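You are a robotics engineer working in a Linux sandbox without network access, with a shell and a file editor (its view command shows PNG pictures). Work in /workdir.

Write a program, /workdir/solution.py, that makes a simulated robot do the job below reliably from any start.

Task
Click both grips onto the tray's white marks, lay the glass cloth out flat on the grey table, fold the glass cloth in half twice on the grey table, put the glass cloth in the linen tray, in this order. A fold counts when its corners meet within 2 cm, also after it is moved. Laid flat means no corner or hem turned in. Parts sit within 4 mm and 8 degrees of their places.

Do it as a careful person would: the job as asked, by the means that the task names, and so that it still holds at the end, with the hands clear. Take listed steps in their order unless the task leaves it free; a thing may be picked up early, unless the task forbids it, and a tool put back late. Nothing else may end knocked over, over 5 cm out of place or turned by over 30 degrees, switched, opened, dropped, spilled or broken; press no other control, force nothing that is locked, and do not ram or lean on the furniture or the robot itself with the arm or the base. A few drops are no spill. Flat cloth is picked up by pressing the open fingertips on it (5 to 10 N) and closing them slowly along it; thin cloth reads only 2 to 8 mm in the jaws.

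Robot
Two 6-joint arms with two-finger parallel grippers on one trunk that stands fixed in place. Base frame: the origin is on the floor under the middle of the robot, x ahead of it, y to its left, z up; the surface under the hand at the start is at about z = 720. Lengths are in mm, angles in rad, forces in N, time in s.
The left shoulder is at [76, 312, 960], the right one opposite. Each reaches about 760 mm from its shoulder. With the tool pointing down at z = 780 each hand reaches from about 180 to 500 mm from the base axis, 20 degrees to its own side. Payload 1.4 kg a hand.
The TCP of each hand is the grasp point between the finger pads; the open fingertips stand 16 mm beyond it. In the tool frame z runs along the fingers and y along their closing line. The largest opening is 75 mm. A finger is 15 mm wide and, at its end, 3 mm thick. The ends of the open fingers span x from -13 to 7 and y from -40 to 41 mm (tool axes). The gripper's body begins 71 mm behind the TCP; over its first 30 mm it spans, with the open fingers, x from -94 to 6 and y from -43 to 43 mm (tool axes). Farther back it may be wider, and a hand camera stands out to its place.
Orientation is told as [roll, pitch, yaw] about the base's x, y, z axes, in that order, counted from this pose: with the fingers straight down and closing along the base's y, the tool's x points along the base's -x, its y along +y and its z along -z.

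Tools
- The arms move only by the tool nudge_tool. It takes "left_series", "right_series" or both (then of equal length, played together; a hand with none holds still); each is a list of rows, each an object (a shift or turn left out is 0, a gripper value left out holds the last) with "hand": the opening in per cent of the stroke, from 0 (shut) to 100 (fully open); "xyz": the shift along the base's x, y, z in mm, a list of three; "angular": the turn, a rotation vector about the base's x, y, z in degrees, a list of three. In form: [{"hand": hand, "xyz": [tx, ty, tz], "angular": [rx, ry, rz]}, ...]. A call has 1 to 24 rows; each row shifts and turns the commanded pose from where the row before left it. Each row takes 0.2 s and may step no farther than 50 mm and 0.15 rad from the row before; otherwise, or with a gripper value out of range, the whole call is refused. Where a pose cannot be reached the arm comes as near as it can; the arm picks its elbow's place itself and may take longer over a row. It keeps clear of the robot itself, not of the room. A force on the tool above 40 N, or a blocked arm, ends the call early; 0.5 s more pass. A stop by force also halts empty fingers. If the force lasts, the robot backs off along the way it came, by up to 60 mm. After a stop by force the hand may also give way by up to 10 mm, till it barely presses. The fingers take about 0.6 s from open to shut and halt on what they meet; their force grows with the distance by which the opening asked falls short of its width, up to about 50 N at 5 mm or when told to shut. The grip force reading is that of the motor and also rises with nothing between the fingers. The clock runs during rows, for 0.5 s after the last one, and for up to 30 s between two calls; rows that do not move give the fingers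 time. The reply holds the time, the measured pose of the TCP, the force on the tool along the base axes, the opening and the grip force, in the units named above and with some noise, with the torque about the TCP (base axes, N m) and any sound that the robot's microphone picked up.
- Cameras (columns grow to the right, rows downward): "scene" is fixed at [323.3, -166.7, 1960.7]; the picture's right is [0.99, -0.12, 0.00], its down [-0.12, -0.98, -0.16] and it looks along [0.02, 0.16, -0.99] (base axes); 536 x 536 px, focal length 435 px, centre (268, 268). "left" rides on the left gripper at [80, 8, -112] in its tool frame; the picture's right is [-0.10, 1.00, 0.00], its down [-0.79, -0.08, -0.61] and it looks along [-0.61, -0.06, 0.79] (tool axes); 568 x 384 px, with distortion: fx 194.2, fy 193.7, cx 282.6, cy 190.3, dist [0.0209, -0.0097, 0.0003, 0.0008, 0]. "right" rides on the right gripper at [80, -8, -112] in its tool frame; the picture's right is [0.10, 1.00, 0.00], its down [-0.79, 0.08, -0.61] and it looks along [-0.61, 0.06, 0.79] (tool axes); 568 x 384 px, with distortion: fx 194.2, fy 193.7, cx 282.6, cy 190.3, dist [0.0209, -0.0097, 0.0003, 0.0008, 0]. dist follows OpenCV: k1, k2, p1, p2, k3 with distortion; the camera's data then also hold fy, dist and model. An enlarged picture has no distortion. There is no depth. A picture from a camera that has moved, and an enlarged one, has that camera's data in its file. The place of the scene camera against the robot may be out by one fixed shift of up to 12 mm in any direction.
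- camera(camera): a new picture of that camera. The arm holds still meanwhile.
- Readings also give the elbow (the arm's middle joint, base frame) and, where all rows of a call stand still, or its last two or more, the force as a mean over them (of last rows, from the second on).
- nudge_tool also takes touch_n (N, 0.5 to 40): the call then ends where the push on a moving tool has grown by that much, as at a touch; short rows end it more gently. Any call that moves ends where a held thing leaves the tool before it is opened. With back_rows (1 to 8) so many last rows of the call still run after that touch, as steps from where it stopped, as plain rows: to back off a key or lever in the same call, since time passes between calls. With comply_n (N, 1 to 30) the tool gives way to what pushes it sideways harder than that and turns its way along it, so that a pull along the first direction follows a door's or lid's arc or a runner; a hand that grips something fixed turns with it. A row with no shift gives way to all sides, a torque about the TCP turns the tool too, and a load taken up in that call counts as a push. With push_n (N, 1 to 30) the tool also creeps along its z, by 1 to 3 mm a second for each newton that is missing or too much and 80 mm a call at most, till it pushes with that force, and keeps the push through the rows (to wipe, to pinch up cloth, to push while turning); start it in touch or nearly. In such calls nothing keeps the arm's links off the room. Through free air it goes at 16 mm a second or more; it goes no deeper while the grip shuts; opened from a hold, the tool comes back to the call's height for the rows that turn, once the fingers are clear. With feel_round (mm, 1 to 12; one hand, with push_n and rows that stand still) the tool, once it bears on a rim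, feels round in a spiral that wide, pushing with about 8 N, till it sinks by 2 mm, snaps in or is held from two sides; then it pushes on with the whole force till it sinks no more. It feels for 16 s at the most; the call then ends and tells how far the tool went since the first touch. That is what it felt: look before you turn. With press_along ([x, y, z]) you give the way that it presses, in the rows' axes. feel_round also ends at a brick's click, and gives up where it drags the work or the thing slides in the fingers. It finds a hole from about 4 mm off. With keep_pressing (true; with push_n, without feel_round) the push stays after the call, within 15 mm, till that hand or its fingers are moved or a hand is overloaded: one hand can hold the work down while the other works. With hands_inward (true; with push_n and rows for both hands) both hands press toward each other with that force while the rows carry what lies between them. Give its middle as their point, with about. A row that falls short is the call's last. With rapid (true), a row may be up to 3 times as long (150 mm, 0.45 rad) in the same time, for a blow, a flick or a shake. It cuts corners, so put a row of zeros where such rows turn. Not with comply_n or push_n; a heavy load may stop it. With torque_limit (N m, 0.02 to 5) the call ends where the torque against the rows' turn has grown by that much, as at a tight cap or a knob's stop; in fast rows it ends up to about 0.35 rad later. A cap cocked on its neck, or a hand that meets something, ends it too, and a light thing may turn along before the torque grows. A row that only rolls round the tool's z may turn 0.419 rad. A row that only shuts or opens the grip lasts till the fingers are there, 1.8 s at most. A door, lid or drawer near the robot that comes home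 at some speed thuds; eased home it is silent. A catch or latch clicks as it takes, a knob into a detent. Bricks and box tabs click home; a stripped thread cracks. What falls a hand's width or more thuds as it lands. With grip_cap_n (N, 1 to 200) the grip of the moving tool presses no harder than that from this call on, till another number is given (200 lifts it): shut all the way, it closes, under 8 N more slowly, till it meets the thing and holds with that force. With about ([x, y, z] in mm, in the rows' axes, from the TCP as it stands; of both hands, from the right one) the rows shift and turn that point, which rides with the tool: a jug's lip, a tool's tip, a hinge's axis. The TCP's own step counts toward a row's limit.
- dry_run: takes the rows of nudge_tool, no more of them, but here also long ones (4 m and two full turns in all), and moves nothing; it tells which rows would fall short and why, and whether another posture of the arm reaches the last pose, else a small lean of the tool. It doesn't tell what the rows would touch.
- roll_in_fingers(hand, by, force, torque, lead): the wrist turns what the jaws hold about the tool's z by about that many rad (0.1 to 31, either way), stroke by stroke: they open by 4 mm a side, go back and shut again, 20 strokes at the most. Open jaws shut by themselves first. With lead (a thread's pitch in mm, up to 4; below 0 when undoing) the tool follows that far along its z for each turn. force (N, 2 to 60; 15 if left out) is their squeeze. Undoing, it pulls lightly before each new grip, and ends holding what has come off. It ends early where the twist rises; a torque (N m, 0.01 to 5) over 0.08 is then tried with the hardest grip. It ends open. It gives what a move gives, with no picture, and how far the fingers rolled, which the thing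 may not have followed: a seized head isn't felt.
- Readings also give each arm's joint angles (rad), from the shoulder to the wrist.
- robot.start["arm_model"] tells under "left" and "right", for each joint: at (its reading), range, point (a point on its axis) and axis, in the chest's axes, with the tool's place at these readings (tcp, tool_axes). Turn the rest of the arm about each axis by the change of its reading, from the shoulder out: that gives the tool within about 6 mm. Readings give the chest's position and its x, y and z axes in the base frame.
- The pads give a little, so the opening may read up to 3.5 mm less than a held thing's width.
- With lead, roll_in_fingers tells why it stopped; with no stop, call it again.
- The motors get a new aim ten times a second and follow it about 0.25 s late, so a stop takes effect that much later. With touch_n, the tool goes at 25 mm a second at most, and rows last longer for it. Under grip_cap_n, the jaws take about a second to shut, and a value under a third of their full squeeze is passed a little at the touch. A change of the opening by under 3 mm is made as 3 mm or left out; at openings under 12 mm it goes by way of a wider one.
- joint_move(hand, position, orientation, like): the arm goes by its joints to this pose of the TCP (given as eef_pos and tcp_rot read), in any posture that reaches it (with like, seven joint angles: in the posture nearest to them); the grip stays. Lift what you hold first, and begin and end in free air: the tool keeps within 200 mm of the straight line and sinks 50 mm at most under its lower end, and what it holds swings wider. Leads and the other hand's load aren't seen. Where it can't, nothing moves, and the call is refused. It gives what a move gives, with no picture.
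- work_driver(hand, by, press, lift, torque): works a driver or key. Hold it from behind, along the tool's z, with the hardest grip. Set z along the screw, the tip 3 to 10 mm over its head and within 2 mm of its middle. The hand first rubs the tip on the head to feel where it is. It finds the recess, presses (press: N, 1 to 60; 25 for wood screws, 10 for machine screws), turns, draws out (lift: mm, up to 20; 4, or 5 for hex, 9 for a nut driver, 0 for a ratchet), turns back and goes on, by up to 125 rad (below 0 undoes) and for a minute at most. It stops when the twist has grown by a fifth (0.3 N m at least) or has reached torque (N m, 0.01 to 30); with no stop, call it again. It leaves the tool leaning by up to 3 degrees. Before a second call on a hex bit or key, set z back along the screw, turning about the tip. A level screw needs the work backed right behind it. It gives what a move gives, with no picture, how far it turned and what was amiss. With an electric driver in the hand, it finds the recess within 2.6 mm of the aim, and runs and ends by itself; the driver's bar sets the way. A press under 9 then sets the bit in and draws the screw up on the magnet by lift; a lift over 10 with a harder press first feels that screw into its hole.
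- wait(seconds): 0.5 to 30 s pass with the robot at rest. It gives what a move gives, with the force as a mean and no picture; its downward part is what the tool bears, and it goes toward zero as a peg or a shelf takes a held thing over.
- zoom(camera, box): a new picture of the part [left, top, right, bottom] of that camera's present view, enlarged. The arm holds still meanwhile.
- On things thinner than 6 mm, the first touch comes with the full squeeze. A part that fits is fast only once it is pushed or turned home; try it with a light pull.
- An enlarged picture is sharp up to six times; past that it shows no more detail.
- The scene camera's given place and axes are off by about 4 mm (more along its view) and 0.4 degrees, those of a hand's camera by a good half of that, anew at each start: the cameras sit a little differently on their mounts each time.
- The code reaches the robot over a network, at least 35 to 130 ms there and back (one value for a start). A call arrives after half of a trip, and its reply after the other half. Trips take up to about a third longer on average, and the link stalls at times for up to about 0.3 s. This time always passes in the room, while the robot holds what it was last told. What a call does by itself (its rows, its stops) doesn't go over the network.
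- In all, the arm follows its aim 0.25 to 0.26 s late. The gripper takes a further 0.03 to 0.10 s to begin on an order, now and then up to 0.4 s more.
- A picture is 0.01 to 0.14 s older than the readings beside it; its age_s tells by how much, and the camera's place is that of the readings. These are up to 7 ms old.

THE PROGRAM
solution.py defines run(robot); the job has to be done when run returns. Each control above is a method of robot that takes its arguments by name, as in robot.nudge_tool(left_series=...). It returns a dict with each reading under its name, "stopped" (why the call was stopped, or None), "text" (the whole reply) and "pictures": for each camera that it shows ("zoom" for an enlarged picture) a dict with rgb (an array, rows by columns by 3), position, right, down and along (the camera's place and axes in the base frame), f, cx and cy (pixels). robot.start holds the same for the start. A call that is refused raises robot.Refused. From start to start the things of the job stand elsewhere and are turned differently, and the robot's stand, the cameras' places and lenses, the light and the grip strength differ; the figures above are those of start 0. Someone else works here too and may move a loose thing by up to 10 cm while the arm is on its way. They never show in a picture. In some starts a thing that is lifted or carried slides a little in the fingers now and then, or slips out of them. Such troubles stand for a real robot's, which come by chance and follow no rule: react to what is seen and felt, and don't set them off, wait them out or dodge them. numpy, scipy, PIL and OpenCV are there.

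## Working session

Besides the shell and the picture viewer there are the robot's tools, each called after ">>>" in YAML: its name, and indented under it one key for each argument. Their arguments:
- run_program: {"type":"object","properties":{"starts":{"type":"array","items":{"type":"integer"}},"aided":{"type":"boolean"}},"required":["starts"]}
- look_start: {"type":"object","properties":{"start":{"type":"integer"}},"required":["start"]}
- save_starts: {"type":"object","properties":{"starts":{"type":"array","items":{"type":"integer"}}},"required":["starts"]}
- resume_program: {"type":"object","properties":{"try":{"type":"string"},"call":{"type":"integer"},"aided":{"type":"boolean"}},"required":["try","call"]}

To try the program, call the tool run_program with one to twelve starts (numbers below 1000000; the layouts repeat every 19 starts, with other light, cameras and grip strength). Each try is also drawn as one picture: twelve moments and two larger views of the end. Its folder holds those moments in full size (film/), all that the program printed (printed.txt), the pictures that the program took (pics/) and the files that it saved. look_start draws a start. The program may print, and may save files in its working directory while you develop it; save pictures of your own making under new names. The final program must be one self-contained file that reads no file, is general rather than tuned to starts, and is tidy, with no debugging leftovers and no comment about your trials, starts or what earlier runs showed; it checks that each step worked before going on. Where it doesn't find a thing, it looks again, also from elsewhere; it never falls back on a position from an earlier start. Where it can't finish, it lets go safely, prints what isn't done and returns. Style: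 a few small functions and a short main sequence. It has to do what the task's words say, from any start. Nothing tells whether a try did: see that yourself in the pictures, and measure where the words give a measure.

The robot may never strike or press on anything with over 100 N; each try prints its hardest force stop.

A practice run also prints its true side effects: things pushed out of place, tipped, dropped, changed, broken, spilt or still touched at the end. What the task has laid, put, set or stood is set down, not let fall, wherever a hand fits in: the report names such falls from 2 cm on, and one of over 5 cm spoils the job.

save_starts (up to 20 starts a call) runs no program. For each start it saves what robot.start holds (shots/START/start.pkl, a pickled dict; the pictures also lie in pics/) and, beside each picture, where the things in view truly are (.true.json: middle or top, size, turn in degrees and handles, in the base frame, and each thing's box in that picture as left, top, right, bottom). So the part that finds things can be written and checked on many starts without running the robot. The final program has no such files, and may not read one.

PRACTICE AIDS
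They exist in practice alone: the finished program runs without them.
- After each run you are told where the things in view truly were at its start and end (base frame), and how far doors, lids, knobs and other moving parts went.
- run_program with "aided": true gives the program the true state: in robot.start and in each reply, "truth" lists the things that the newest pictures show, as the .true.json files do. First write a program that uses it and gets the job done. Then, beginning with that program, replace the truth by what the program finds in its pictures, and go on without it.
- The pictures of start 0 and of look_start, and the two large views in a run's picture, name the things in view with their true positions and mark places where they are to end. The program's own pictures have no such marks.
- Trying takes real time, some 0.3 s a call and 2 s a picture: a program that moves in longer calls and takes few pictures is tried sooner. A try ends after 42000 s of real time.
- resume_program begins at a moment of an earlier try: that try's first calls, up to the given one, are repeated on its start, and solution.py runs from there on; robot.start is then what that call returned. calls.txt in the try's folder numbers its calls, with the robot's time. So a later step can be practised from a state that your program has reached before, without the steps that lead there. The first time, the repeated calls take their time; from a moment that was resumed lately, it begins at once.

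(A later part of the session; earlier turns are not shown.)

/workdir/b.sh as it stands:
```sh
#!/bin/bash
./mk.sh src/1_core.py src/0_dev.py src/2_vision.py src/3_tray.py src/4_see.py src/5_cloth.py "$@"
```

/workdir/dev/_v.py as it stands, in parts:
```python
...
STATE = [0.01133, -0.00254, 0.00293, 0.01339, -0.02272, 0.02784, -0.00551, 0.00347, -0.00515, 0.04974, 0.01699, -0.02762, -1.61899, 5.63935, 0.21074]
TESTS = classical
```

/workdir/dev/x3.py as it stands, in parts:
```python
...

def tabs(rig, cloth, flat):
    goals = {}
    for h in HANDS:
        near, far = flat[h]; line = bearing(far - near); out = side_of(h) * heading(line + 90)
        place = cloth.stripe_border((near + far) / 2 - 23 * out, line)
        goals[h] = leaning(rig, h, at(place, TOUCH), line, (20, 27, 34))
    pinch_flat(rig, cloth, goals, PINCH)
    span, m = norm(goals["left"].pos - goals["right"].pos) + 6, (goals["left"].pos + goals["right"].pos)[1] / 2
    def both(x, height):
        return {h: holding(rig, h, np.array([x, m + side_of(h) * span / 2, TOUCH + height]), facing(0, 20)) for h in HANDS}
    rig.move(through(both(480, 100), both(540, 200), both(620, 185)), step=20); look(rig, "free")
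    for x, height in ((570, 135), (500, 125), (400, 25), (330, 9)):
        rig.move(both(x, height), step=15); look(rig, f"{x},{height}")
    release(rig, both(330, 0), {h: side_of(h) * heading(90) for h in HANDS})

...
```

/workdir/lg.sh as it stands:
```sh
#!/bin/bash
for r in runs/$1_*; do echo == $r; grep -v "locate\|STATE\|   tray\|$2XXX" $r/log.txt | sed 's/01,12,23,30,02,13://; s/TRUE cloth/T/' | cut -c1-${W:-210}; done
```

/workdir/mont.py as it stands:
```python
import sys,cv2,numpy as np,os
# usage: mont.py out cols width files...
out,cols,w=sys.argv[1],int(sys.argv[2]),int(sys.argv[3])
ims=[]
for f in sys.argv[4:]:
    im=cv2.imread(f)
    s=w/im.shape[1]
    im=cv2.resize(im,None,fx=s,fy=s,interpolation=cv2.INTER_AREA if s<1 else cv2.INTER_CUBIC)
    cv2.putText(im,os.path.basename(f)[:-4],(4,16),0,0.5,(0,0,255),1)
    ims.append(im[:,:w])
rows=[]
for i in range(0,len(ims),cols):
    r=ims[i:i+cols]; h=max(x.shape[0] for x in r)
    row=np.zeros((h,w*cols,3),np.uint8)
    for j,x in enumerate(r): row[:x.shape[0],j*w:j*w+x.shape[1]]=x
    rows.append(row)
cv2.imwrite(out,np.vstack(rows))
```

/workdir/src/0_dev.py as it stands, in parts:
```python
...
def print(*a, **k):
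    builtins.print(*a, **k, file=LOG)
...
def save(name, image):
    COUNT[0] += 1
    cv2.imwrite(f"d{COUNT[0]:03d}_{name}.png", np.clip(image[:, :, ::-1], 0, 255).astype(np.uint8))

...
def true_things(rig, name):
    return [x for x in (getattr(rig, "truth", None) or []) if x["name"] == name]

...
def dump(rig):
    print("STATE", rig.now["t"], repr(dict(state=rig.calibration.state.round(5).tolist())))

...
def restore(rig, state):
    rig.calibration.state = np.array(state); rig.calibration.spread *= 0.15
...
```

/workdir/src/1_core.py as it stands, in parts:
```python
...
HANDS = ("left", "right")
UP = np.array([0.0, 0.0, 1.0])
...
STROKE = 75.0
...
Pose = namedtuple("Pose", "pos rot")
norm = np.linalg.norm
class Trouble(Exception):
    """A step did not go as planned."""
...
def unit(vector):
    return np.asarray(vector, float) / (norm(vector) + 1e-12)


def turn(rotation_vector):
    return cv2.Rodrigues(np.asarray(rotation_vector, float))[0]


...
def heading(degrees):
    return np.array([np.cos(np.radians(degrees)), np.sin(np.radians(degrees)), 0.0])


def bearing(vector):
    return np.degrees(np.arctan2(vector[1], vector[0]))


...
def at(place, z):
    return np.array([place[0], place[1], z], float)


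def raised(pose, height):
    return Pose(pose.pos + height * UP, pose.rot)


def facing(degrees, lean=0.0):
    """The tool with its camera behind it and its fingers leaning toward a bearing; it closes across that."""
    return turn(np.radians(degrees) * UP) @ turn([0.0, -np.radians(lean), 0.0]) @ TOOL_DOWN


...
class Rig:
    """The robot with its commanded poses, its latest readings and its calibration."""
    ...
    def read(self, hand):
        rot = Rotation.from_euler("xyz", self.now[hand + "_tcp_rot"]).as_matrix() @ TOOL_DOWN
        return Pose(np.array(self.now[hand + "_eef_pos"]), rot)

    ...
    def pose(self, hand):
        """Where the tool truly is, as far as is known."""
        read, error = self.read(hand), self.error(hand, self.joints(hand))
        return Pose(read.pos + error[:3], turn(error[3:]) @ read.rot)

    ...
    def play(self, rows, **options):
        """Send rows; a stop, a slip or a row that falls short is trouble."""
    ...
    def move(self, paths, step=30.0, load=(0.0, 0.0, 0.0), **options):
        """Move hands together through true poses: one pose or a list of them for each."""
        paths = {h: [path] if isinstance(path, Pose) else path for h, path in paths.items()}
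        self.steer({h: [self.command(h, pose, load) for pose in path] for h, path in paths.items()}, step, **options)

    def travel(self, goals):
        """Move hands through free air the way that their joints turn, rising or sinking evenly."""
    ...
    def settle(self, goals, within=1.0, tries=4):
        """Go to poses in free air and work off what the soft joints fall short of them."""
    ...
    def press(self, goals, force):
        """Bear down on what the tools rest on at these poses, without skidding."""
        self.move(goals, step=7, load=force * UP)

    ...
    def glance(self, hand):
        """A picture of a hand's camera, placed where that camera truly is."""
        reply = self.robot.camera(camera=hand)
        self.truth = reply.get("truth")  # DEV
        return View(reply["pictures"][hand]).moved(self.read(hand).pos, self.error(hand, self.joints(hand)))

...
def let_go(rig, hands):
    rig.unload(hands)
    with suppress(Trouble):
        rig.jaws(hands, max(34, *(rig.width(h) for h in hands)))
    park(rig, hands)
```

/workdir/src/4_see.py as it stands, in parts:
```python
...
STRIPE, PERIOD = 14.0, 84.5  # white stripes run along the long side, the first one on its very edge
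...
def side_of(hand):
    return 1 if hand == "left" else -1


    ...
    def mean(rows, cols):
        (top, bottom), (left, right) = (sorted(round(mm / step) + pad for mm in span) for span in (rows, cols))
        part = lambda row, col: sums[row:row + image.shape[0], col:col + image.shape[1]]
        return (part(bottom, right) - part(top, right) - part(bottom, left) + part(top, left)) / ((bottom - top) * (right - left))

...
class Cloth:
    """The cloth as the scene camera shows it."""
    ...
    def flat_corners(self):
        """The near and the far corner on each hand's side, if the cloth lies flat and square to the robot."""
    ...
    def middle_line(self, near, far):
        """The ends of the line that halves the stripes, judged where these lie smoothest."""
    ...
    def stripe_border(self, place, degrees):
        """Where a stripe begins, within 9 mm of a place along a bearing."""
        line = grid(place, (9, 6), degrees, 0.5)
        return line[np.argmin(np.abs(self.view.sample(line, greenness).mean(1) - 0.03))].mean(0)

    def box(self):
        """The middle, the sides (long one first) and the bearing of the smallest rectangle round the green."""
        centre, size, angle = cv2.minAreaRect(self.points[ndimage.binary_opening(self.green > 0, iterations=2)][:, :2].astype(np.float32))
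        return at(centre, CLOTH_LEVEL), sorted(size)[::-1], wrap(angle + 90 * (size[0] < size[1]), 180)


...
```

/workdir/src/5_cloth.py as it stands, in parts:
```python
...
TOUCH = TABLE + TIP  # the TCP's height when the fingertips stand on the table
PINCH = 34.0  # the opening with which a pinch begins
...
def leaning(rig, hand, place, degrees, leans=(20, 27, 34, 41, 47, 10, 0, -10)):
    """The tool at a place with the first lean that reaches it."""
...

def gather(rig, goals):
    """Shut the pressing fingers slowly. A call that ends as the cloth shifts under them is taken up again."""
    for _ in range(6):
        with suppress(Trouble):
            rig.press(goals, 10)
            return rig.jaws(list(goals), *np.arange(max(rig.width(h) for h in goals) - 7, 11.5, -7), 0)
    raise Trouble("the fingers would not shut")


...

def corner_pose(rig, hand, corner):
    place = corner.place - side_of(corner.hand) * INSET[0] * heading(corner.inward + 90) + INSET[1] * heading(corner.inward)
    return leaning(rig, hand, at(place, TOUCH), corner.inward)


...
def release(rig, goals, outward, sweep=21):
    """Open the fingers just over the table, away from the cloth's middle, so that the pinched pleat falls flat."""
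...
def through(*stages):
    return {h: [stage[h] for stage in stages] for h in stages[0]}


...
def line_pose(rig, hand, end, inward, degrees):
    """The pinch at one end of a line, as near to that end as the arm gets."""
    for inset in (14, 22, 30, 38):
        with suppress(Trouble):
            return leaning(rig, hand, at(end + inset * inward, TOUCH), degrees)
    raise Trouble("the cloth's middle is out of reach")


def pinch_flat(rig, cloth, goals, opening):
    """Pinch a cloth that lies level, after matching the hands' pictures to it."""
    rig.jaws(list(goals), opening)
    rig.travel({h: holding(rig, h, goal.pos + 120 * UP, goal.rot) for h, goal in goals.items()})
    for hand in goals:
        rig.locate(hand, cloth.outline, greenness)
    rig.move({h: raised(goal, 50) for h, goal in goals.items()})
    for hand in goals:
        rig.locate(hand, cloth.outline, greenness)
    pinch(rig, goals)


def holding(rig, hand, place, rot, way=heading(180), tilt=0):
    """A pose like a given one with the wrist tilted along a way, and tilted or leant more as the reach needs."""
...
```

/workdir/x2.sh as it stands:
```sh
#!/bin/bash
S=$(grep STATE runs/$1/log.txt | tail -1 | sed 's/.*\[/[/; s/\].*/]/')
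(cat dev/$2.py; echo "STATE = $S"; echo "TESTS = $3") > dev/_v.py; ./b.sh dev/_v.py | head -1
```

View /tmp/m.png

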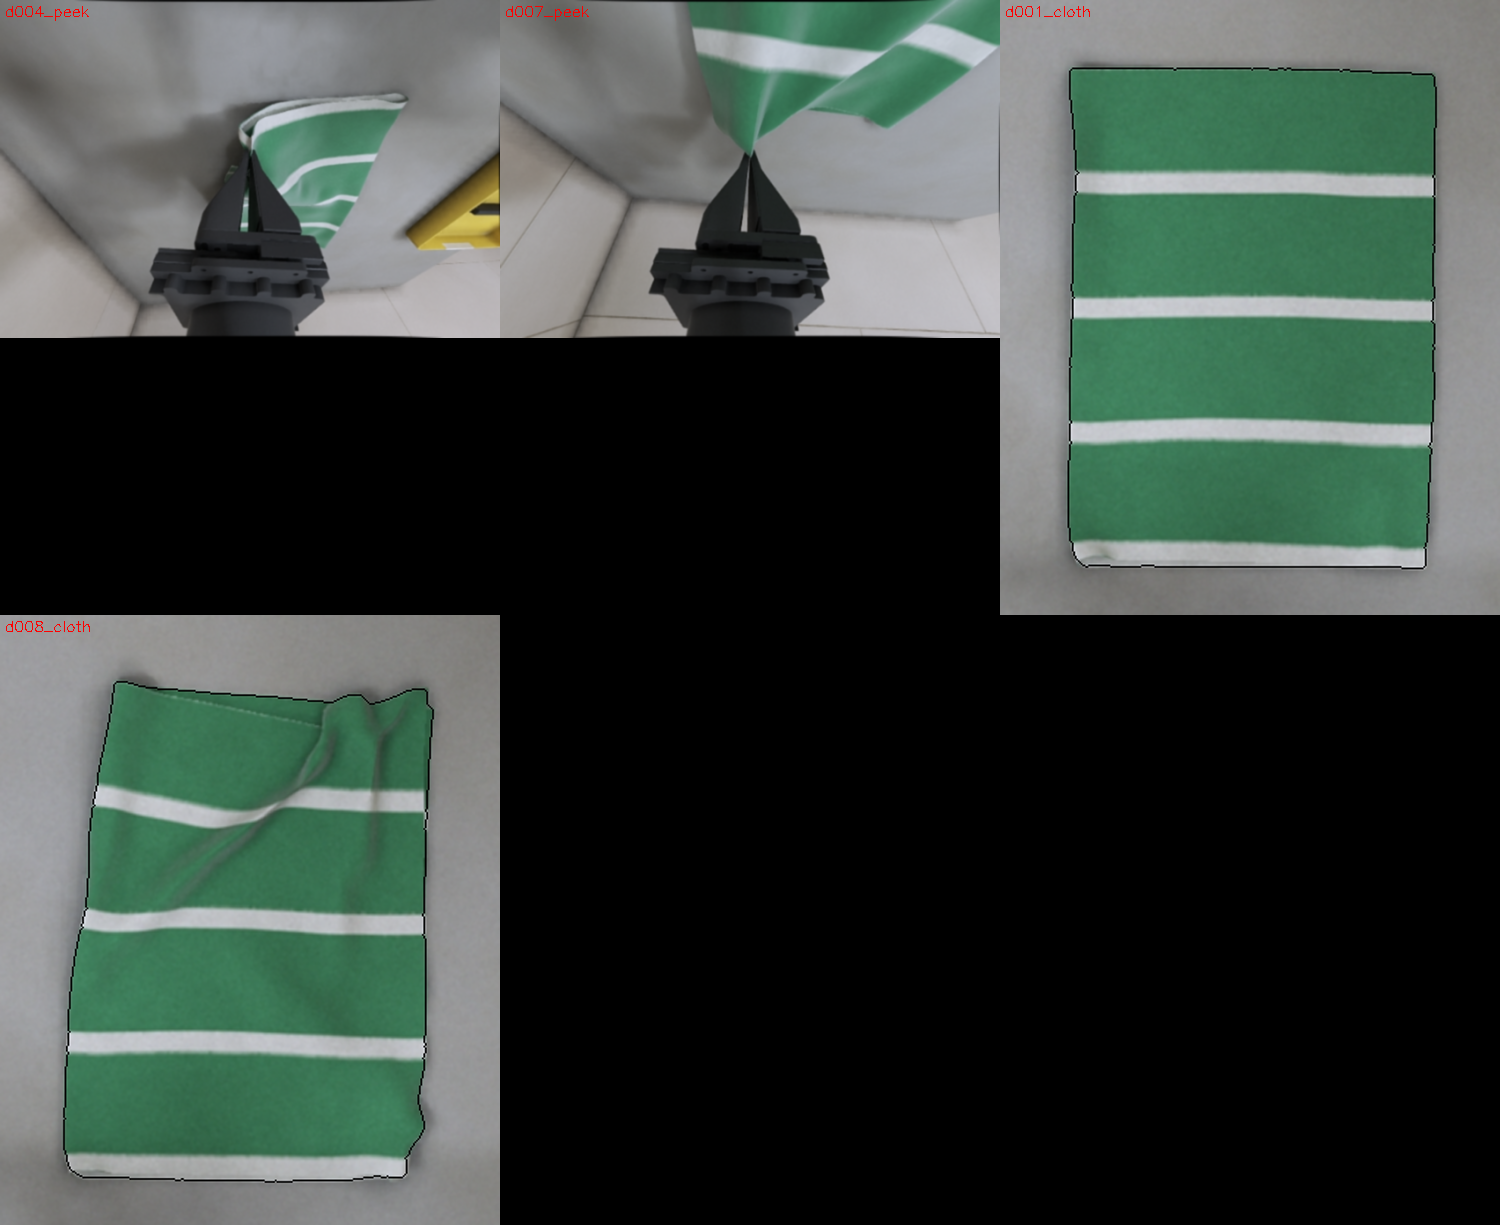

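```bash
cd /workdir && python3 mont.py /tmp/m.png 3 450 runs/041_start*/d*peek.png runs/041_start*/d01*cloth.png
```

```text
(no output)
```

View /tmp/m.png

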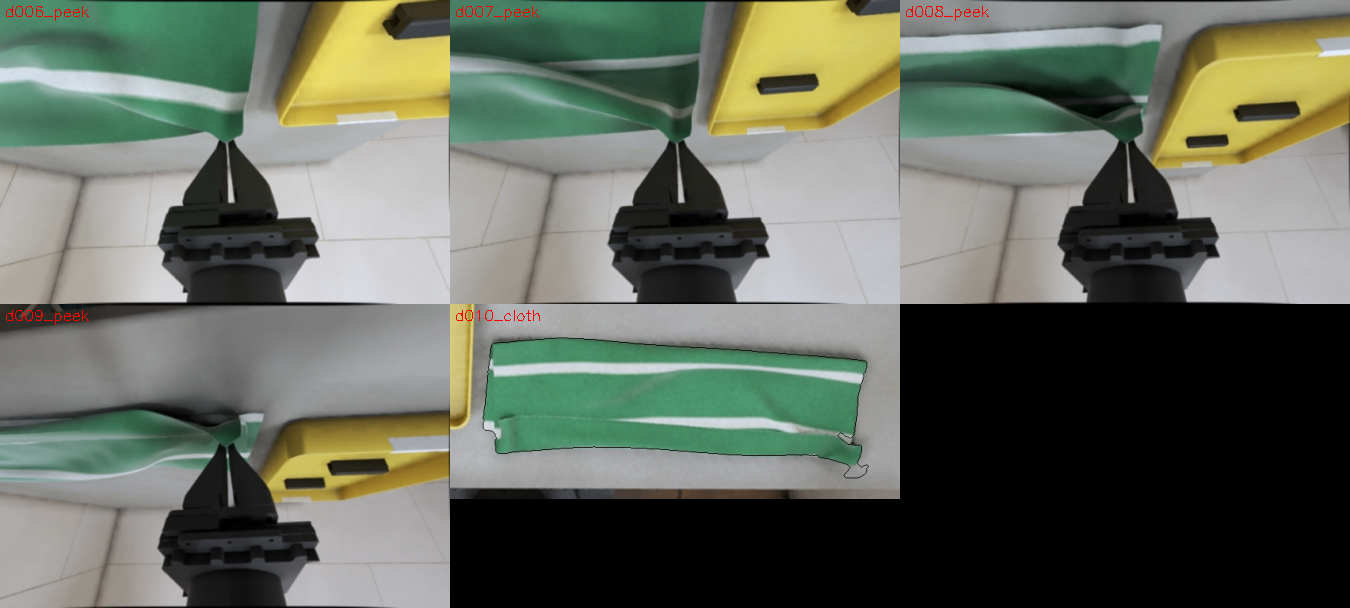

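```bash
cd /workdir
python3 - <<'EOF'
s=open('src/5_cloth.py').read()
a=s.index("def gather"); b=s.index("def corner_pose")
s=s[:a]+'''def gather(rig, goals, inward):
    """Shut the pressing fingers slowly; a hand with a way inward follows it, so that its inner finger stands still."""
    opening = max(rig.width(h) for h in goals)
    for _ in range(6):
        with suppress(Trouble):  # a call may end as the cloth shifts under the fingers
            width = max(rig.width(h) for h in goals)
            rig.press({h: Pose(goal.pos + (opening - width) / 2 * inward[h], goal.rot) for h, goal in goals.items()}, 10)
            widths = np.r_[width, np.arange(width - 7, 11.5, -7), 0]
            rig.aim.update({h: Pose(rig.aim[h].pos + width / 2 * inward[h], rig.aim[h].rot) for h in goals})
            return rig.play({h: [{"hand": 100 * after / STROKE, "xyz": ((before - after) / 2 * inward[h]).tolist()} for before, after in zip(widths, widths[1:])] for h in goals})
    raise Trouble("the fingers would not shut")


def pinch(rig, goals, inward=dict.fromkeys(HANDS, np.zeros(3))):
    """Press the open fingertips on the cloth, gather it between them and lift it a little; gives where they shut."""
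    ends = {h: Pose(goal.pos + rig.width(h) / 2 * inward[h], goal.rot) for h, goal in goals.items()}
    rig.settle({h: raised(goal, 9) for h, goal in goals.items()}, within=1.1)
    rig.move({h: raised(goal, 1) for h, goal in goals.items()}, step=8)
    before = {h: rig.pose(h) for h in goals}  # DEV
    gather(rig, goals, inward)
    for h in goals: print("   pinch", h, "off", before[h].pos - goals[h].pos, rig.pose(h).pos - ends[h].pos, "tilt", np.degrees([before[h].rot[2, 1], rig.pose(h).rot[2, 1]]), "F", rig.now[h + "_contact_force"][2], "w", rig.width(h))  # DEV
    rig.move({h: [end, raised(end, 25)] for h, end in ends.items()}, step=15)
    print("   widths", [rig.width(h) for h in goals])  # DEV
    if min(rig.width(h) for h in goals) < 0.8:
        raise Trouble("a pinch did not take")
    return ends


'''+s[b:]
s=s.replace("def pinch_flat(rig, cloth, goals, opening):","def pinch_flat(rig, cloth, goals, opening, *inward):").replace('''greenness)
    pinch(rig, goals)''','''greenness)
    return pinch(rig, goals, *inward)''')
open('src/5_cloth.py','w').write(s)
s=open('dev/x3.py').read()
s=s.replace("def tabs(rig, cloth, flat):\n    goals = {}","def tabs(rig, cloth, flat, inside=23, roll=0, opening=34):\n    goals, inward = {}, {}")
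s=s.replace("""        goals[h] = leaning(rig, h, at(place, TOUCH), line, (20, 27, 34))
    pinch_flat(rig, cloth, goals, PINCH)""","""        goal = leaning(rig, h, at(place + (23 - inside) * out, TOUCH), line, (20, 27, 34)); inward[h] = -out
        goals[h] = Pose(goal.pos, turn(np.radians(roll) * np.cross(UP, out)) @ goal.rot)
    goals = pinch_flat(rig, cloth, goals, opening, inward)""").replace("goals[\"right\"].pos) + 6,","goals[\"right\"].pos) + 14,")
open('dev/x3.py','w').write(s)
EOF
./x2.sh 031_start9 x3 "lambda *a: tabs(*a, 9, 2.5, 34)"
```

```text
built
```

>>> resume_program:
  try: "031_start9"
  call: 65
  aided: true

```text
start 9: the program ran to its end; ended at 144 s after 36 calls; force stops 0; side effects: none; picture: runs/042_start9/film.png
truly, at the start (base frame, mm): linen tray middle [505.0, 218.0, 740.0], turned -92.0 degrees; tray grip middle [456.0, 240.0, 736.0], turned -92.0 degrees; tray grip middle [555.0, 196.0, 736.0], turned -92.0 degrees; glass cloth middle [539.0, -318.0, 738.0], its own corners [[484.0, -204.0, 721.0], [626.0, -228.0, 721.0], [532.0, -350.0, 743.0], [375.0, -410.0, 722.0]], 30% lying open; grey table top [647.0, -111.0, 720.0], turned -90.0 degrees; linen tray top [505.0, 218.0, 725.0], turned -2.0 degrees
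truly, at the end (base frame, mm): linen tray middle [505.0, 218.0, 740.0], turned -92.0 degrees; tray grip middle [456.0, 240.0, 736.0], turned -92.0 degrees; tray grip middle [555.0, 196.0, 736.0], turned -92.0 degrees; glass cloth middle [411.0, -184.0, 723.0], its own corners [[454.0, 64.0, 721.0], [492.0, 61.0, 721.0], [499.0, -431.0, 721.0], [456.0, -429.0, 721.0]], 52% lying open; grey table top [647.0, -111.0, 720.0], turned -90.0 degrees; linen tray top [505.0, 218.0, 725.0], turned -2.0 degrees
```

```bash
cd /workdir && ./x2.sh 031_start9 x3 "lambda *a: tabs(*a, 23, 0, 34)"
```

```text
built
```

>>> resume_program:
  try: "031_start9"
  call: 65
  aided: true

```text
start 9: the program ran to its end; ended at 128 s after 25 calls; force stops 0; side effects: none; picture: runs/043_start9/film.png
truly, at the start (base frame, mm): linen tray middle [505.0, 218.0, 740.0], turned -92.0 degrees; tray grip middle [456.0, 240.0, 736.0], turned -92.0 degrees; tray grip middle [555.0, 196.0, 736.0], turned -92.0 degrees; glass cloth middle [539.0, -318.0, 738.0], its own corners [[484.0, -204.0, 721.0], [626.0, -228.0, 721.0], [532.0, -350.0, 743.0], [375.0, -410.0, 722.0]], 30% lying open; grey table top [647.0, -111.0, 720.0], turned -90.0 degrees; linen tray top [505.0, 218.0, 725.0], turned -2.0 degrees
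truly, at the end (base frame, mm): linen tray middle [505.0, 218.0, 740.0], turned -92.0 degrees; tray grip middle [456.0, 240.0, 736.0], turned -92.0 degrees; tray grip middle [555.0, 196.0, 736.0], turned -92.0 degrees; glass cloth middle [473.0, -194.0, 721.0], its own corners [[323.0, 58.0, 721.0], [650.0, 38.0, 721.0], [614.0, -451.0, 721.0], [308.0, -428.0, 723.0]], 96% lying open; grey table top [647.0, -111.0, 720.0], turned -90.0 degrees; linen tray top [505.0, 218.0, 725.0], turned -2.0 degrees
FAILED Trouble('a pinch did not take')
```

```bash
cd /workdir && for n in 042 043; do ./lg.sh $n 'corners \[\|holding\|flat?\|widths\|'; done; python3 mont.py /tmp/m.png 3 450 $(ls runs/04[23]_start*/d00[69]_peek.png runs/04[23]_start*/d01*cloth.png)
```

```text
== runs/042_start9
   T [[322, 72, 721], [651, 39, 721], [623, -443, 721], [298, -417, 723]] 0.98 728.0  [330.7 482.8 326.  489.6 596.5 576.7] {}
   pinch left off [ 1.6 -0.4  4.1] [2.4 1.  2. ] tilt [-2.7 -2.8] F 12.2 w 2.2
   pinch right off [-0.2 -0.9  4.4] [ 0.7 -4.3  2.1] tilt [2.4 2.4] F 16.1 w 2.4
   free [[635, 60, 761], [685, 56, 777], [672, -431, 751], [598, -425, 761]] 0-1 [-50   4 -16] 3-2 [-74   6  10]
   570,135 [[596, 61, 721], [626, 65, 721], [642, -425, 721], [572, -420, 723]] 0-1 [-30  -4   0] 3-2 [-70   5   2]
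   500,125 [[560, 67, 723], [590, 61, 721], [593, -427, 721], [547, -426, 727]] 0-1 [-30   6   2] 3-2 [-46   1   6]
   400,25 [[522, 66, 721], [553, 63, 721], [563, -429, 721], [519, -427, 721]] 0-1 [-31   3   0] 3-2 [-44   2   0]
   330,9 [[453, 64, 721], [493, 62, 721], [506, -431, 721], [463, -429, 721]] 0-1 [-40   2   0] 3-2 [-43   2   0]
   T [[454, 64, 721], [492, 61, 721], [499, -431, 721], [456, -429, 721]] 0.52 740.0  [ 38.1 492.   43.  493.  497.  491.3] {}
== runs/043_start9
   T [[322, 72, 721], [651, 39, 721], [623, -443, 721], [298, -417, 723]] 0.98 728.0  [330.7 482.8 326.  489.6 596.5 576.7] {}
   pinch left off [ 0.9 -1.4  5. ] [1.4 5.1 2.3] tilt [0.2 1.4] F 13.1 w 0.2
   pinch right off [ 1.9 -1.3  5.6] [  2.7 -10.7   2.5] tilt [ 0. -2.] F 13.8 w 2.2
   T [[323, 58, 721], [650, 38, 721], [614, -451, 721], [308, -428, 723]] 0.96 735.0  [327.6 490.3 306.9 486.2 586.3 578. ] {}
```

View /tmp/m.png

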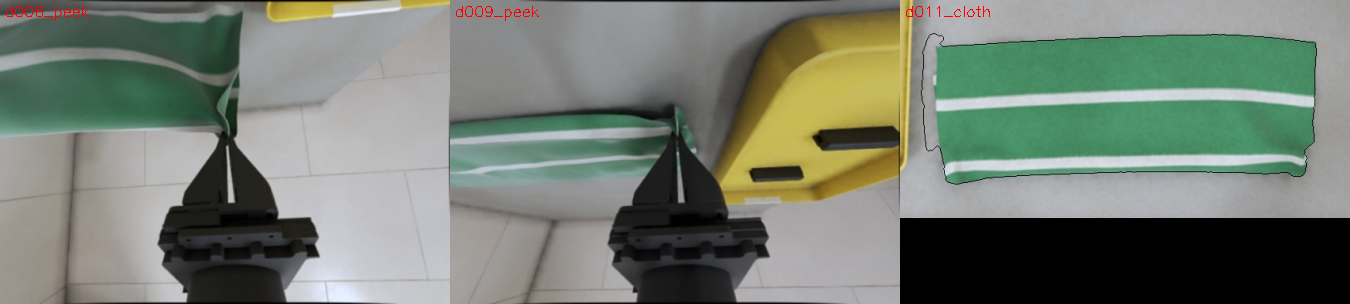

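```bash
cd /workdir
cat > dev/x4.py <<'EOF'

def look(rig, tag):
    v = rig.glance("left"); c = np.array(true_things(rig, "glass cloth")[0]["own_corners"]); save("peek", v.image)
    print("  ", tag, c.astype(int).tolist(), "0-3", (c[0] - c[3]).astype(int), "1-2", (c[1] - c[2]).astype(int))

def run(robot):
    rig = Rig(robot)
    restore(rig, STATE)
    dn, df, opening = TESTS
    cloth = Cloth(rig); flat = cloth.flat_corners()
    near, far = cloth.middle_line(*(flat["left"] + flat["right"]) / 2)
    line, way = unit(far - near), heading(90)
    left, right = line_pose(rig, "left", near + dn * way, line, bearing(line)), line_pose(rig, "right", far + df * way, -line, bearing(line))
    rig.travel({"right": Pose(np.array([540.0, -410.0, 870.0]), facing(0, 25))})
    pinch_flat(rig, cloth, {"left": left}, opening); look(rig, "left pinched")
    left = Pose(left.pos, facing(bearing(line), 14))
    rig.move({"left": holding(rig, "left", left.pos + 12 * UP, left.rot, way, 35)}, step=15)
    pinch_flat(rig, cloth, {"right": right}, opening); look(rig, "right pinched")
    rig.move({h: [holding(rig, h, p.pos + z * UP, p.rot, way, t) for z in (140, 270)] for h, p, t in (("left", left, 50), ("right", right, -22))}, step=20)
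    look(rig, "free")
EOF
./x2.sh 031_start9 x4 "(-4, 4, 34)"
```

```text
built
```

>>> resume_program:
  try: "031_start9"
  call: 65
  aided: true

```text
start 9: the program ran to its end; ended at 156 s after 37 calls; force stops 0; side effects: glass cloth is still touched; picture: runs/044_start9/film.png
truly, at the start (base frame, mm): linen tray middle [505.0, 218.0, 740.0], turned -92.0 degrees; tray grip middle [456.0, 240.0, 736.0], turned -92.0 degrees; tray grip middle [555.0, 196.0, 736.0], turned -92.0 degrees; glass cloth middle [539.0, -318.0, 738.0], its own corners [[484.0, -204.0, 721.0], [626.0, -228.0, 721.0], [532.0, -350.0, 743.0], [375.0, -410.0, 722.0]], 30% lying open; grey table top [647.0, -111.0, 720.0], turned -90.0 degrees; linen tray top [505.0, 218.0, 725.0], turned -2.0 degrees
truly, at the end (base frame, mm): linen tray middle [505.0, 218.0, 740.0], turned -92.0 degrees; tray grip middle [456.0, 240.0, 736.0], turned -92.0 degrees; tray grip middle [555.0, 196.0, 736.0], turned -92.0 degrees; glass cloth middle [464.0, -190.0, 876.0], its own corners [[298.0, -137.0, 771.0], [621.0, -170.0, 752.0], [617.0, -225.0, 749.0], [291.0, -188.0, 785.0]], 11% lying open; grey table top [647.0, -111.0, 720.0], turned -90.0 degrees; linen tray top [505.0, 218.0, 725.0], turned -2.0 degrees
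```

```bash
cd /workdir && ./x2.sh 031_start9 x4 "(-9, 9, 34)"
```

```text
built
```

>>> resume_program:
  try: "031_start9"
  call: 65
  aided: true

```text
start 9: the program ran to its end; ended at 157 s after 34 calls; force stops 0; side effects: glass cloth is still touched; picture: runs/045_start9/film.png
truly, at the start (base frame, mm): linen tray middle [505.0, 218.0, 740.0], turned -92.0 degrees; tray grip middle [456.0, 240.0, 736.0], turned -92.0 degrees; tray grip middle [555.0, 196.0, 736.0], turned -92.0 degrees; glass cloth middle [539.0, -318.0, 738.0], its own corners [[484.0, -204.0, 721.0], [626.0, -228.0, 721.0], [532.0, -350.0, 743.0], [375.0, -410.0, 722.0]], 30% lying open; grey table top [647.0, -111.0, 720.0], turned -90.0 degrees; linen tray top [505.0, 218.0, 725.0], turned -2.0 degrees
truly, at the end (base frame, mm): linen tray middle [505.0, 218.0, 740.0], turned -92.0 degrees; tray grip middle [456.0, 240.0, 736.0], turned -92.0 degrees; tray grip middle [555.0, 196.0, 736.0], turned -92.0 degrees; glass cloth middle [461.0, -191.0, 874.0], its own corners [[290.0, -183.0, 766.0], [622.0, -176.0, 749.0], [609.0, -206.0, 746.0], [331.0, -188.0, 774.0]], 11% lying open; grey table top [647.0, -111.0, 720.0], turned -90.0 degrees; linen tray top [505.0, 218.0, 725.0], turned -2.0 degrees
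```

```bash
cd /workdir && for n in 044 045; do ./lg.sh $n 'corners \[\|holding\|flat?\|widths\|lengths\|'; done
```

```text
== runs/044_start9
   T [[322, 72, 721], [651, 39, 721], [623, -443, 721], [298, -417, 723]] 0.98 728.0  [330.7 482.8 326.  489.6 596.5 576.7] {}
   pinch left off [ 0.  -2.2  6.5] [ 0.3 -2.4  1. ] tilt [-0.1  0.3] F 12.3 w 2.4
   left pinched [[308, 54, 721], [641, 43, 721], [610, -440, 721], [282, -396, 723]] 0-3 [ 26 450  -2] 1-2 [ 31 483   0]
   pinch right off [ 3.  -0.6  7.3] [4.9 2.  2.4] tilt [-0.   0.8] F 13.8 w 2.2
   right pinched [[309, 45, 721], [642, 28, 721], [622, -424, 721], [292, -400, 724]] 0-3 [ 17 445  -3] 1-2 [ 20 452   0]
   free [[297, -136, 771], [622, -170, 752], [618, -223, 749], [290, -192, 784]] 0-3 [  7  56 -13] 1-2 [ 4 53  3]
== runs/045_start9
   T [[322, 72, 721], [651, 39, 721], [623, -443, 721], [298, -417, 723]] 0.98 728.0  [330.7 482.8 326.  489.6 596.5 576.7] {}
   pinch left off [-0.4 -0.3  4.7] [-0.7 -2.3  1.6] tilt [-0.  0.] F 11.7 w 2.4
   left pinched [[299, 40, 721], [633, 45, 721], [603, -439, 721], [280, -377, 723]] 0-3 [ 19 417  -2] 1-2 [ 30 484   0]
   pinch right off [2.8 0.3 5.8] [2.6 1.2 1.3] tilt [ 0.3 -0.2] F 15.2 w 2.9
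   right pinched [[311, 41, 721], [646, 17, 721], [615, -427, 721], [285, -385, 724]] 0-3 [ 26 426  -3] 1-2 [ 31 444   0]
   free [[290, -186, 767], [622, -177, 749], [608, -207, 746], [331, -194, 774]] 0-3 [-41   8  -7] 1-2 [14 30  3]
```

```bash
cd /workdir
cat > dev/x5.py <<'EOF'

def look(rig, tag, hand="left"):
    v = rig.glance(hand); c = np.array(true_things(rig, "glass cloth")[0]["own_corners"]); save("peek", v.image)
    print("  ", tag, c.mean(0).astype(int), (c - c.mean(0)).round().astype(int).tolist(), "max", round(max(norm(a - b) for a in c for b in c)))

def two(rig, cloth, opening=72, shift=0):
    centre, size, line = cloth.box()
    goals = {}
    for hand in HANDS:
        outward = side_of(hand) * heading(line + 90)
        end = cloth.stripe_border(centre - STRIPE / 2 * heading(line) + (size[1] / 2 - 25) * outward, line) + (25 if hand == "left" else 15) * outward + shift * heading(line)
        goals[hand] = line_pose(rig, hand, end, -outward, bearing(-outward))
    pinch_flat(rig, cloth, goals, opening)
    span, m = norm(goals["left"].pos - goals["right"].pos) + 4, (goals["left"].pos + goals["right"].pos)[1] / 2
    def both(x, height, tilt):
        return {h: holding(rig, h, np.array([x, m + side_of(h) * span / 2, TOUCH + height]), facing(-90 * side_of(h), 20), heading(180), tilt) for h in HANDS}
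    d = 165 - opening / 2
    rig.move(through(both(goals["left"].pos[0], 100, 0), both(520, d + 45, 15), both(600, d + 26, 25)), step=20); look(rig, "free")
    for x, height, tilt in ((550, d - 17, 25), (470, d - 30, 15), (380, 25, 10), (320, 9, 5)):
        rig.move(both(x, height, tilt), step=15); look(rig, f"{x},{height}")
    release(rig, both(320, 3, 0), dict.fromkeys(HANDS, heading(180)), 45)

def one(rig, cloth, opening=72, shift=0, hand="right"):
    centre, size, line = cloth.box(); line = line % 180
    print("   box", centre, size, line)
    goal = leaning(rig, hand, at(centre + shift * heading(line), TOUCH), line - 90, (10, 20, 27, 34))
    pinch_flat(rig, cloth, {hand: goal}, opening)
    d = 247 - opening / 2
    def pose(y, height, tilt):
        return {hand: holding(rig, hand, np.array([430, y, TOUCH + height]), facing(0, 10), heading(90), tilt)}
    rig.move(through(pose(goal.pos[1], 140, 0), pose(-200, d + 60, 0), pose(-380, d + 40, 0)), step=20); look(rig, "free", hand)
    for y, height, tilt in ((-330, d - 17, 10), (-230, d - 30, 10), (-50, 25, 10), (20, 9, 5)):
        rig.move(pose(y, height, tilt), step=15); look(rig, f"{y},{height}", hand)
    release(rig, pose(20, 3, 0), {hand: heading(90)}, 45)

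def run(robot):
    rig = Rig(robot)
    restore(rig, STATE)
    try:
        TESTS(rig, Cloth(rig))
    except (Trouble, IndexError, TypeError) as t:
        builtins.print("FAILED", repr(t))
        let_go(rig, HANDS)
    Cloth(rig); look(rig, "end", "scene") if 0 else None; dump(rig)
EOF
./x2.sh 036_start17 x5 two
```

```text
built
```

>>> resume_program:
  try: "036_start17"
  call: 121
  aided: true

```text
start 17: the program ran to its end; ended at 219 s after 33 calls; force stops 0; side effects: none; picture: runs/046_start17/film.png
truly, at the start (base frame, mm): linen tray middle [397.0, 372.0, 740.0], turned -91.0 degrees; tray grip middle [348.0, 393.0, 736.0], turned -91.0 degrees; tray grip middle [447.0, 351.0, 736.0], turned -91.0 degrees; glass cloth middle [439.0, -168.0, 738.0], its own corners [[384.0, -54.0, 721.0], [526.0, -78.0, 721.0], [432.0, -200.0, 743.0], [275.0, -260.0, 722.0]], 30% lying open; grey table top [547.0, 39.0, 720.0], turned -90.0 degrees; linen tray top [397.0, 372.0, 725.0], turned -1.0 degrees
truly, at the end (base frame, mm): linen tray middle [397.0, 372.0, 740.0], turned -91.0 degrees; tray grip middle [348.0, 393.0, 736.0], turned -91.0 degrees; tray grip middle [447.0, 351.0, 736.0], turned -91.0 degrees; glass cloth middle [342.0, -65.0, 725.0], its own corners [[418.0, -196.0, 722.0], [416.0, -176.0, 725.0], [417.0, -180.0, 727.0], [399.0, -197.0, 721.0]], 27% lying open; grey table top [547.0, 39.0, 720.0], turned -90.0 degrees; linen tray top [397.0, 372.0, 725.0], turned -1.0 degrees
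```

```bash
cd /workdir && (cat dev/x5.py; echo "STATE = S17"; echo "TESTS = one") > dev/_v.py; ./b.sh dev/_v.py
```

```text
built
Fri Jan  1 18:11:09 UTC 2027
```

>>> resume_program:
  try: "024_start17"
  call: 92
  aided: true

```text
start 17: the program ran to its end; ended at 187 s after 34 calls; force stops 0; side effects: none; picture: runs/047_start17/film.png
truly, at the start (base frame, mm): linen tray middle [397.0, 372.0, 740.0], turned -91.0 degrees; tray grip middle [348.0, 393.0, 736.0], turned -91.0 degrees; tray grip middle [447.0, 351.0, 736.0], turned -91.0 degrees; glass cloth middle [439.0, -168.0, 738.0], its own corners [[384.0, -54.0, 721.0], [526.0, -78.0, 721.0], [432.0, -200.0, 743.0], [275.0, -260.0, 722.0]], 30% lying open; grey table top [547.0, 39.0, 720.0], turned -90.0 degrees; linen tray top [397.0, 372.0, 725.0], turned -1.0 degrees
truly, at the end (base frame, mm): linen tray middle [397.0, 372.0, 740.0], turned -91.0 degrees; tray grip middle [348.0, 393.0, 736.0], turned -91.0 degrees; tray grip middle [447.0, 351.0, 736.0], turned -91.0 degrees; glass cloth middle [419.0, -36.0, 729.0], its own corners [[485.0, -114.0, 723.0], [485.0, -122.0, 721.0], [506.0, -160.0, 721.0], [482.0, -163.0, 721.0]], 25% lying open; grey table top [547.0, 39.0, 720.0], turned -90.0 degrees; linen tray top [397.0, 372.0, 725.0], turned -1.0 degrees
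```

```bash
cd /workdir && for n in 046 047; do ./lg.sh $n 'corners \[\|holding\|flat?\|lengths\|'; done; python3 mont.py /tmp/m.png 4 400 $(for n in 046 047; do ls runs/${n}_start*/d*peek.png | sed -n '1p;3p;5p'; ls runs/${n}_start*/d*cloth.png | tail -1; done)
```

```text
== runs/046_start17
   T [[276, -174, 721], [610, -166, 721], [611, -176, 722], [275, -173, 723]] 0.5 736.0  [334.1  10.1 336.    2.4 335.  335.1] {}
   pinch left off [-0.8 -0.3 -0.1] [-1.5 -0.9 -1.3] tilt [ 0.  -0.4] F 14.2 w 12.4
   pinch right off [-0.2  0.6  1.1] [ 3.1  0.7 -0.7] tilt [ 0.  -0.5] F 13.2 w 3.8
   widths [12.0, 3.8]
   free [ 594 -177  744] [[-2, -10, -6], [1, 10, -1], [13, 9, 1], [-13, -8, 6]] max 31
   550,112.0 [ 569 -178  723] [[6, -9, -3], [6, 12, 0], [12, 9, 1], [-24, -13, 1]] max 42
   470,99.0 [ 519 -182  723] [[5, -9, -2], [5, 12, 1], [11, 9, 3], [-22, -12, -2]] max 39
   380,25 [ 487 -187  722] [[5, -8, -2], [5, 11, 1], [12, 8, 2], [-22, -12, -2]] max 40
   320,9 [ 446 -185  724] [[4, -8, -2], [4, 12, 0], [6, 8, 2], [-16, -10, -2]] max 30
   T [[418, -196, 722], [416, -176, 725], [417, -180, 727], [399, -197, 721]] 0.27 748.0  [20.3  4.6 25.5 19.1 16.8 27.3] {}
== runs/047_start17
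   T [[472, 211, 723], [473, 212, 725], [477, -282, 721], [457, -281, 721]] 0.49 736.0  [  2.4 494.   20.  492.2 493.  493.3] {}
   box [413.1 -43.  722. ] [496.9884033203125, 175.62335205078125] 87.94596862792969
   note: 156.2 ['stopped in row 7 (right hand): the held thing left the tool; the commanded pose is now the measured one']
   pinch right off [-0.1  0.9  6. ] [1.3 0.1 4.6] tilt [-0.1 -0.3] F 18.2 w 2.9
   widths [2.8]
   free [ 490 -376  737] [[-5, 9, -12], [-2, 22, 2], [13, -22, 7], [-6, -8, 2]] max 47
   -330,194.0 [ 485 -369  722] [[-5, 24, 4], [-2, 24, -1], [17, -22, -1], [-9, -26, -1]] max 51
   -230,181.0 [ 492 -290  722] [[-10, 23, 4], [-9, 17, -2], [22, -16, -2], [-2, -25, -2]] max 51
   -50,25 [ 491 -232  721] [[-6, 25, 2], [-6, 18, 0], [17, -19, 0], [-6, -24, 0]] max 50
   20,9 [ 488 -163  721] [[-4, 26, 2], [-4, 18, 0], [16, -20, 0], [-8, -24, 0]] max 51
   T [[485, -114, 723], [485, -122, 721], [506, -160, 721], [482, -163, 721]] 0.25 769.0  [ 8.2 43.4 24.2 49.1 50.6 41.1] {}
```

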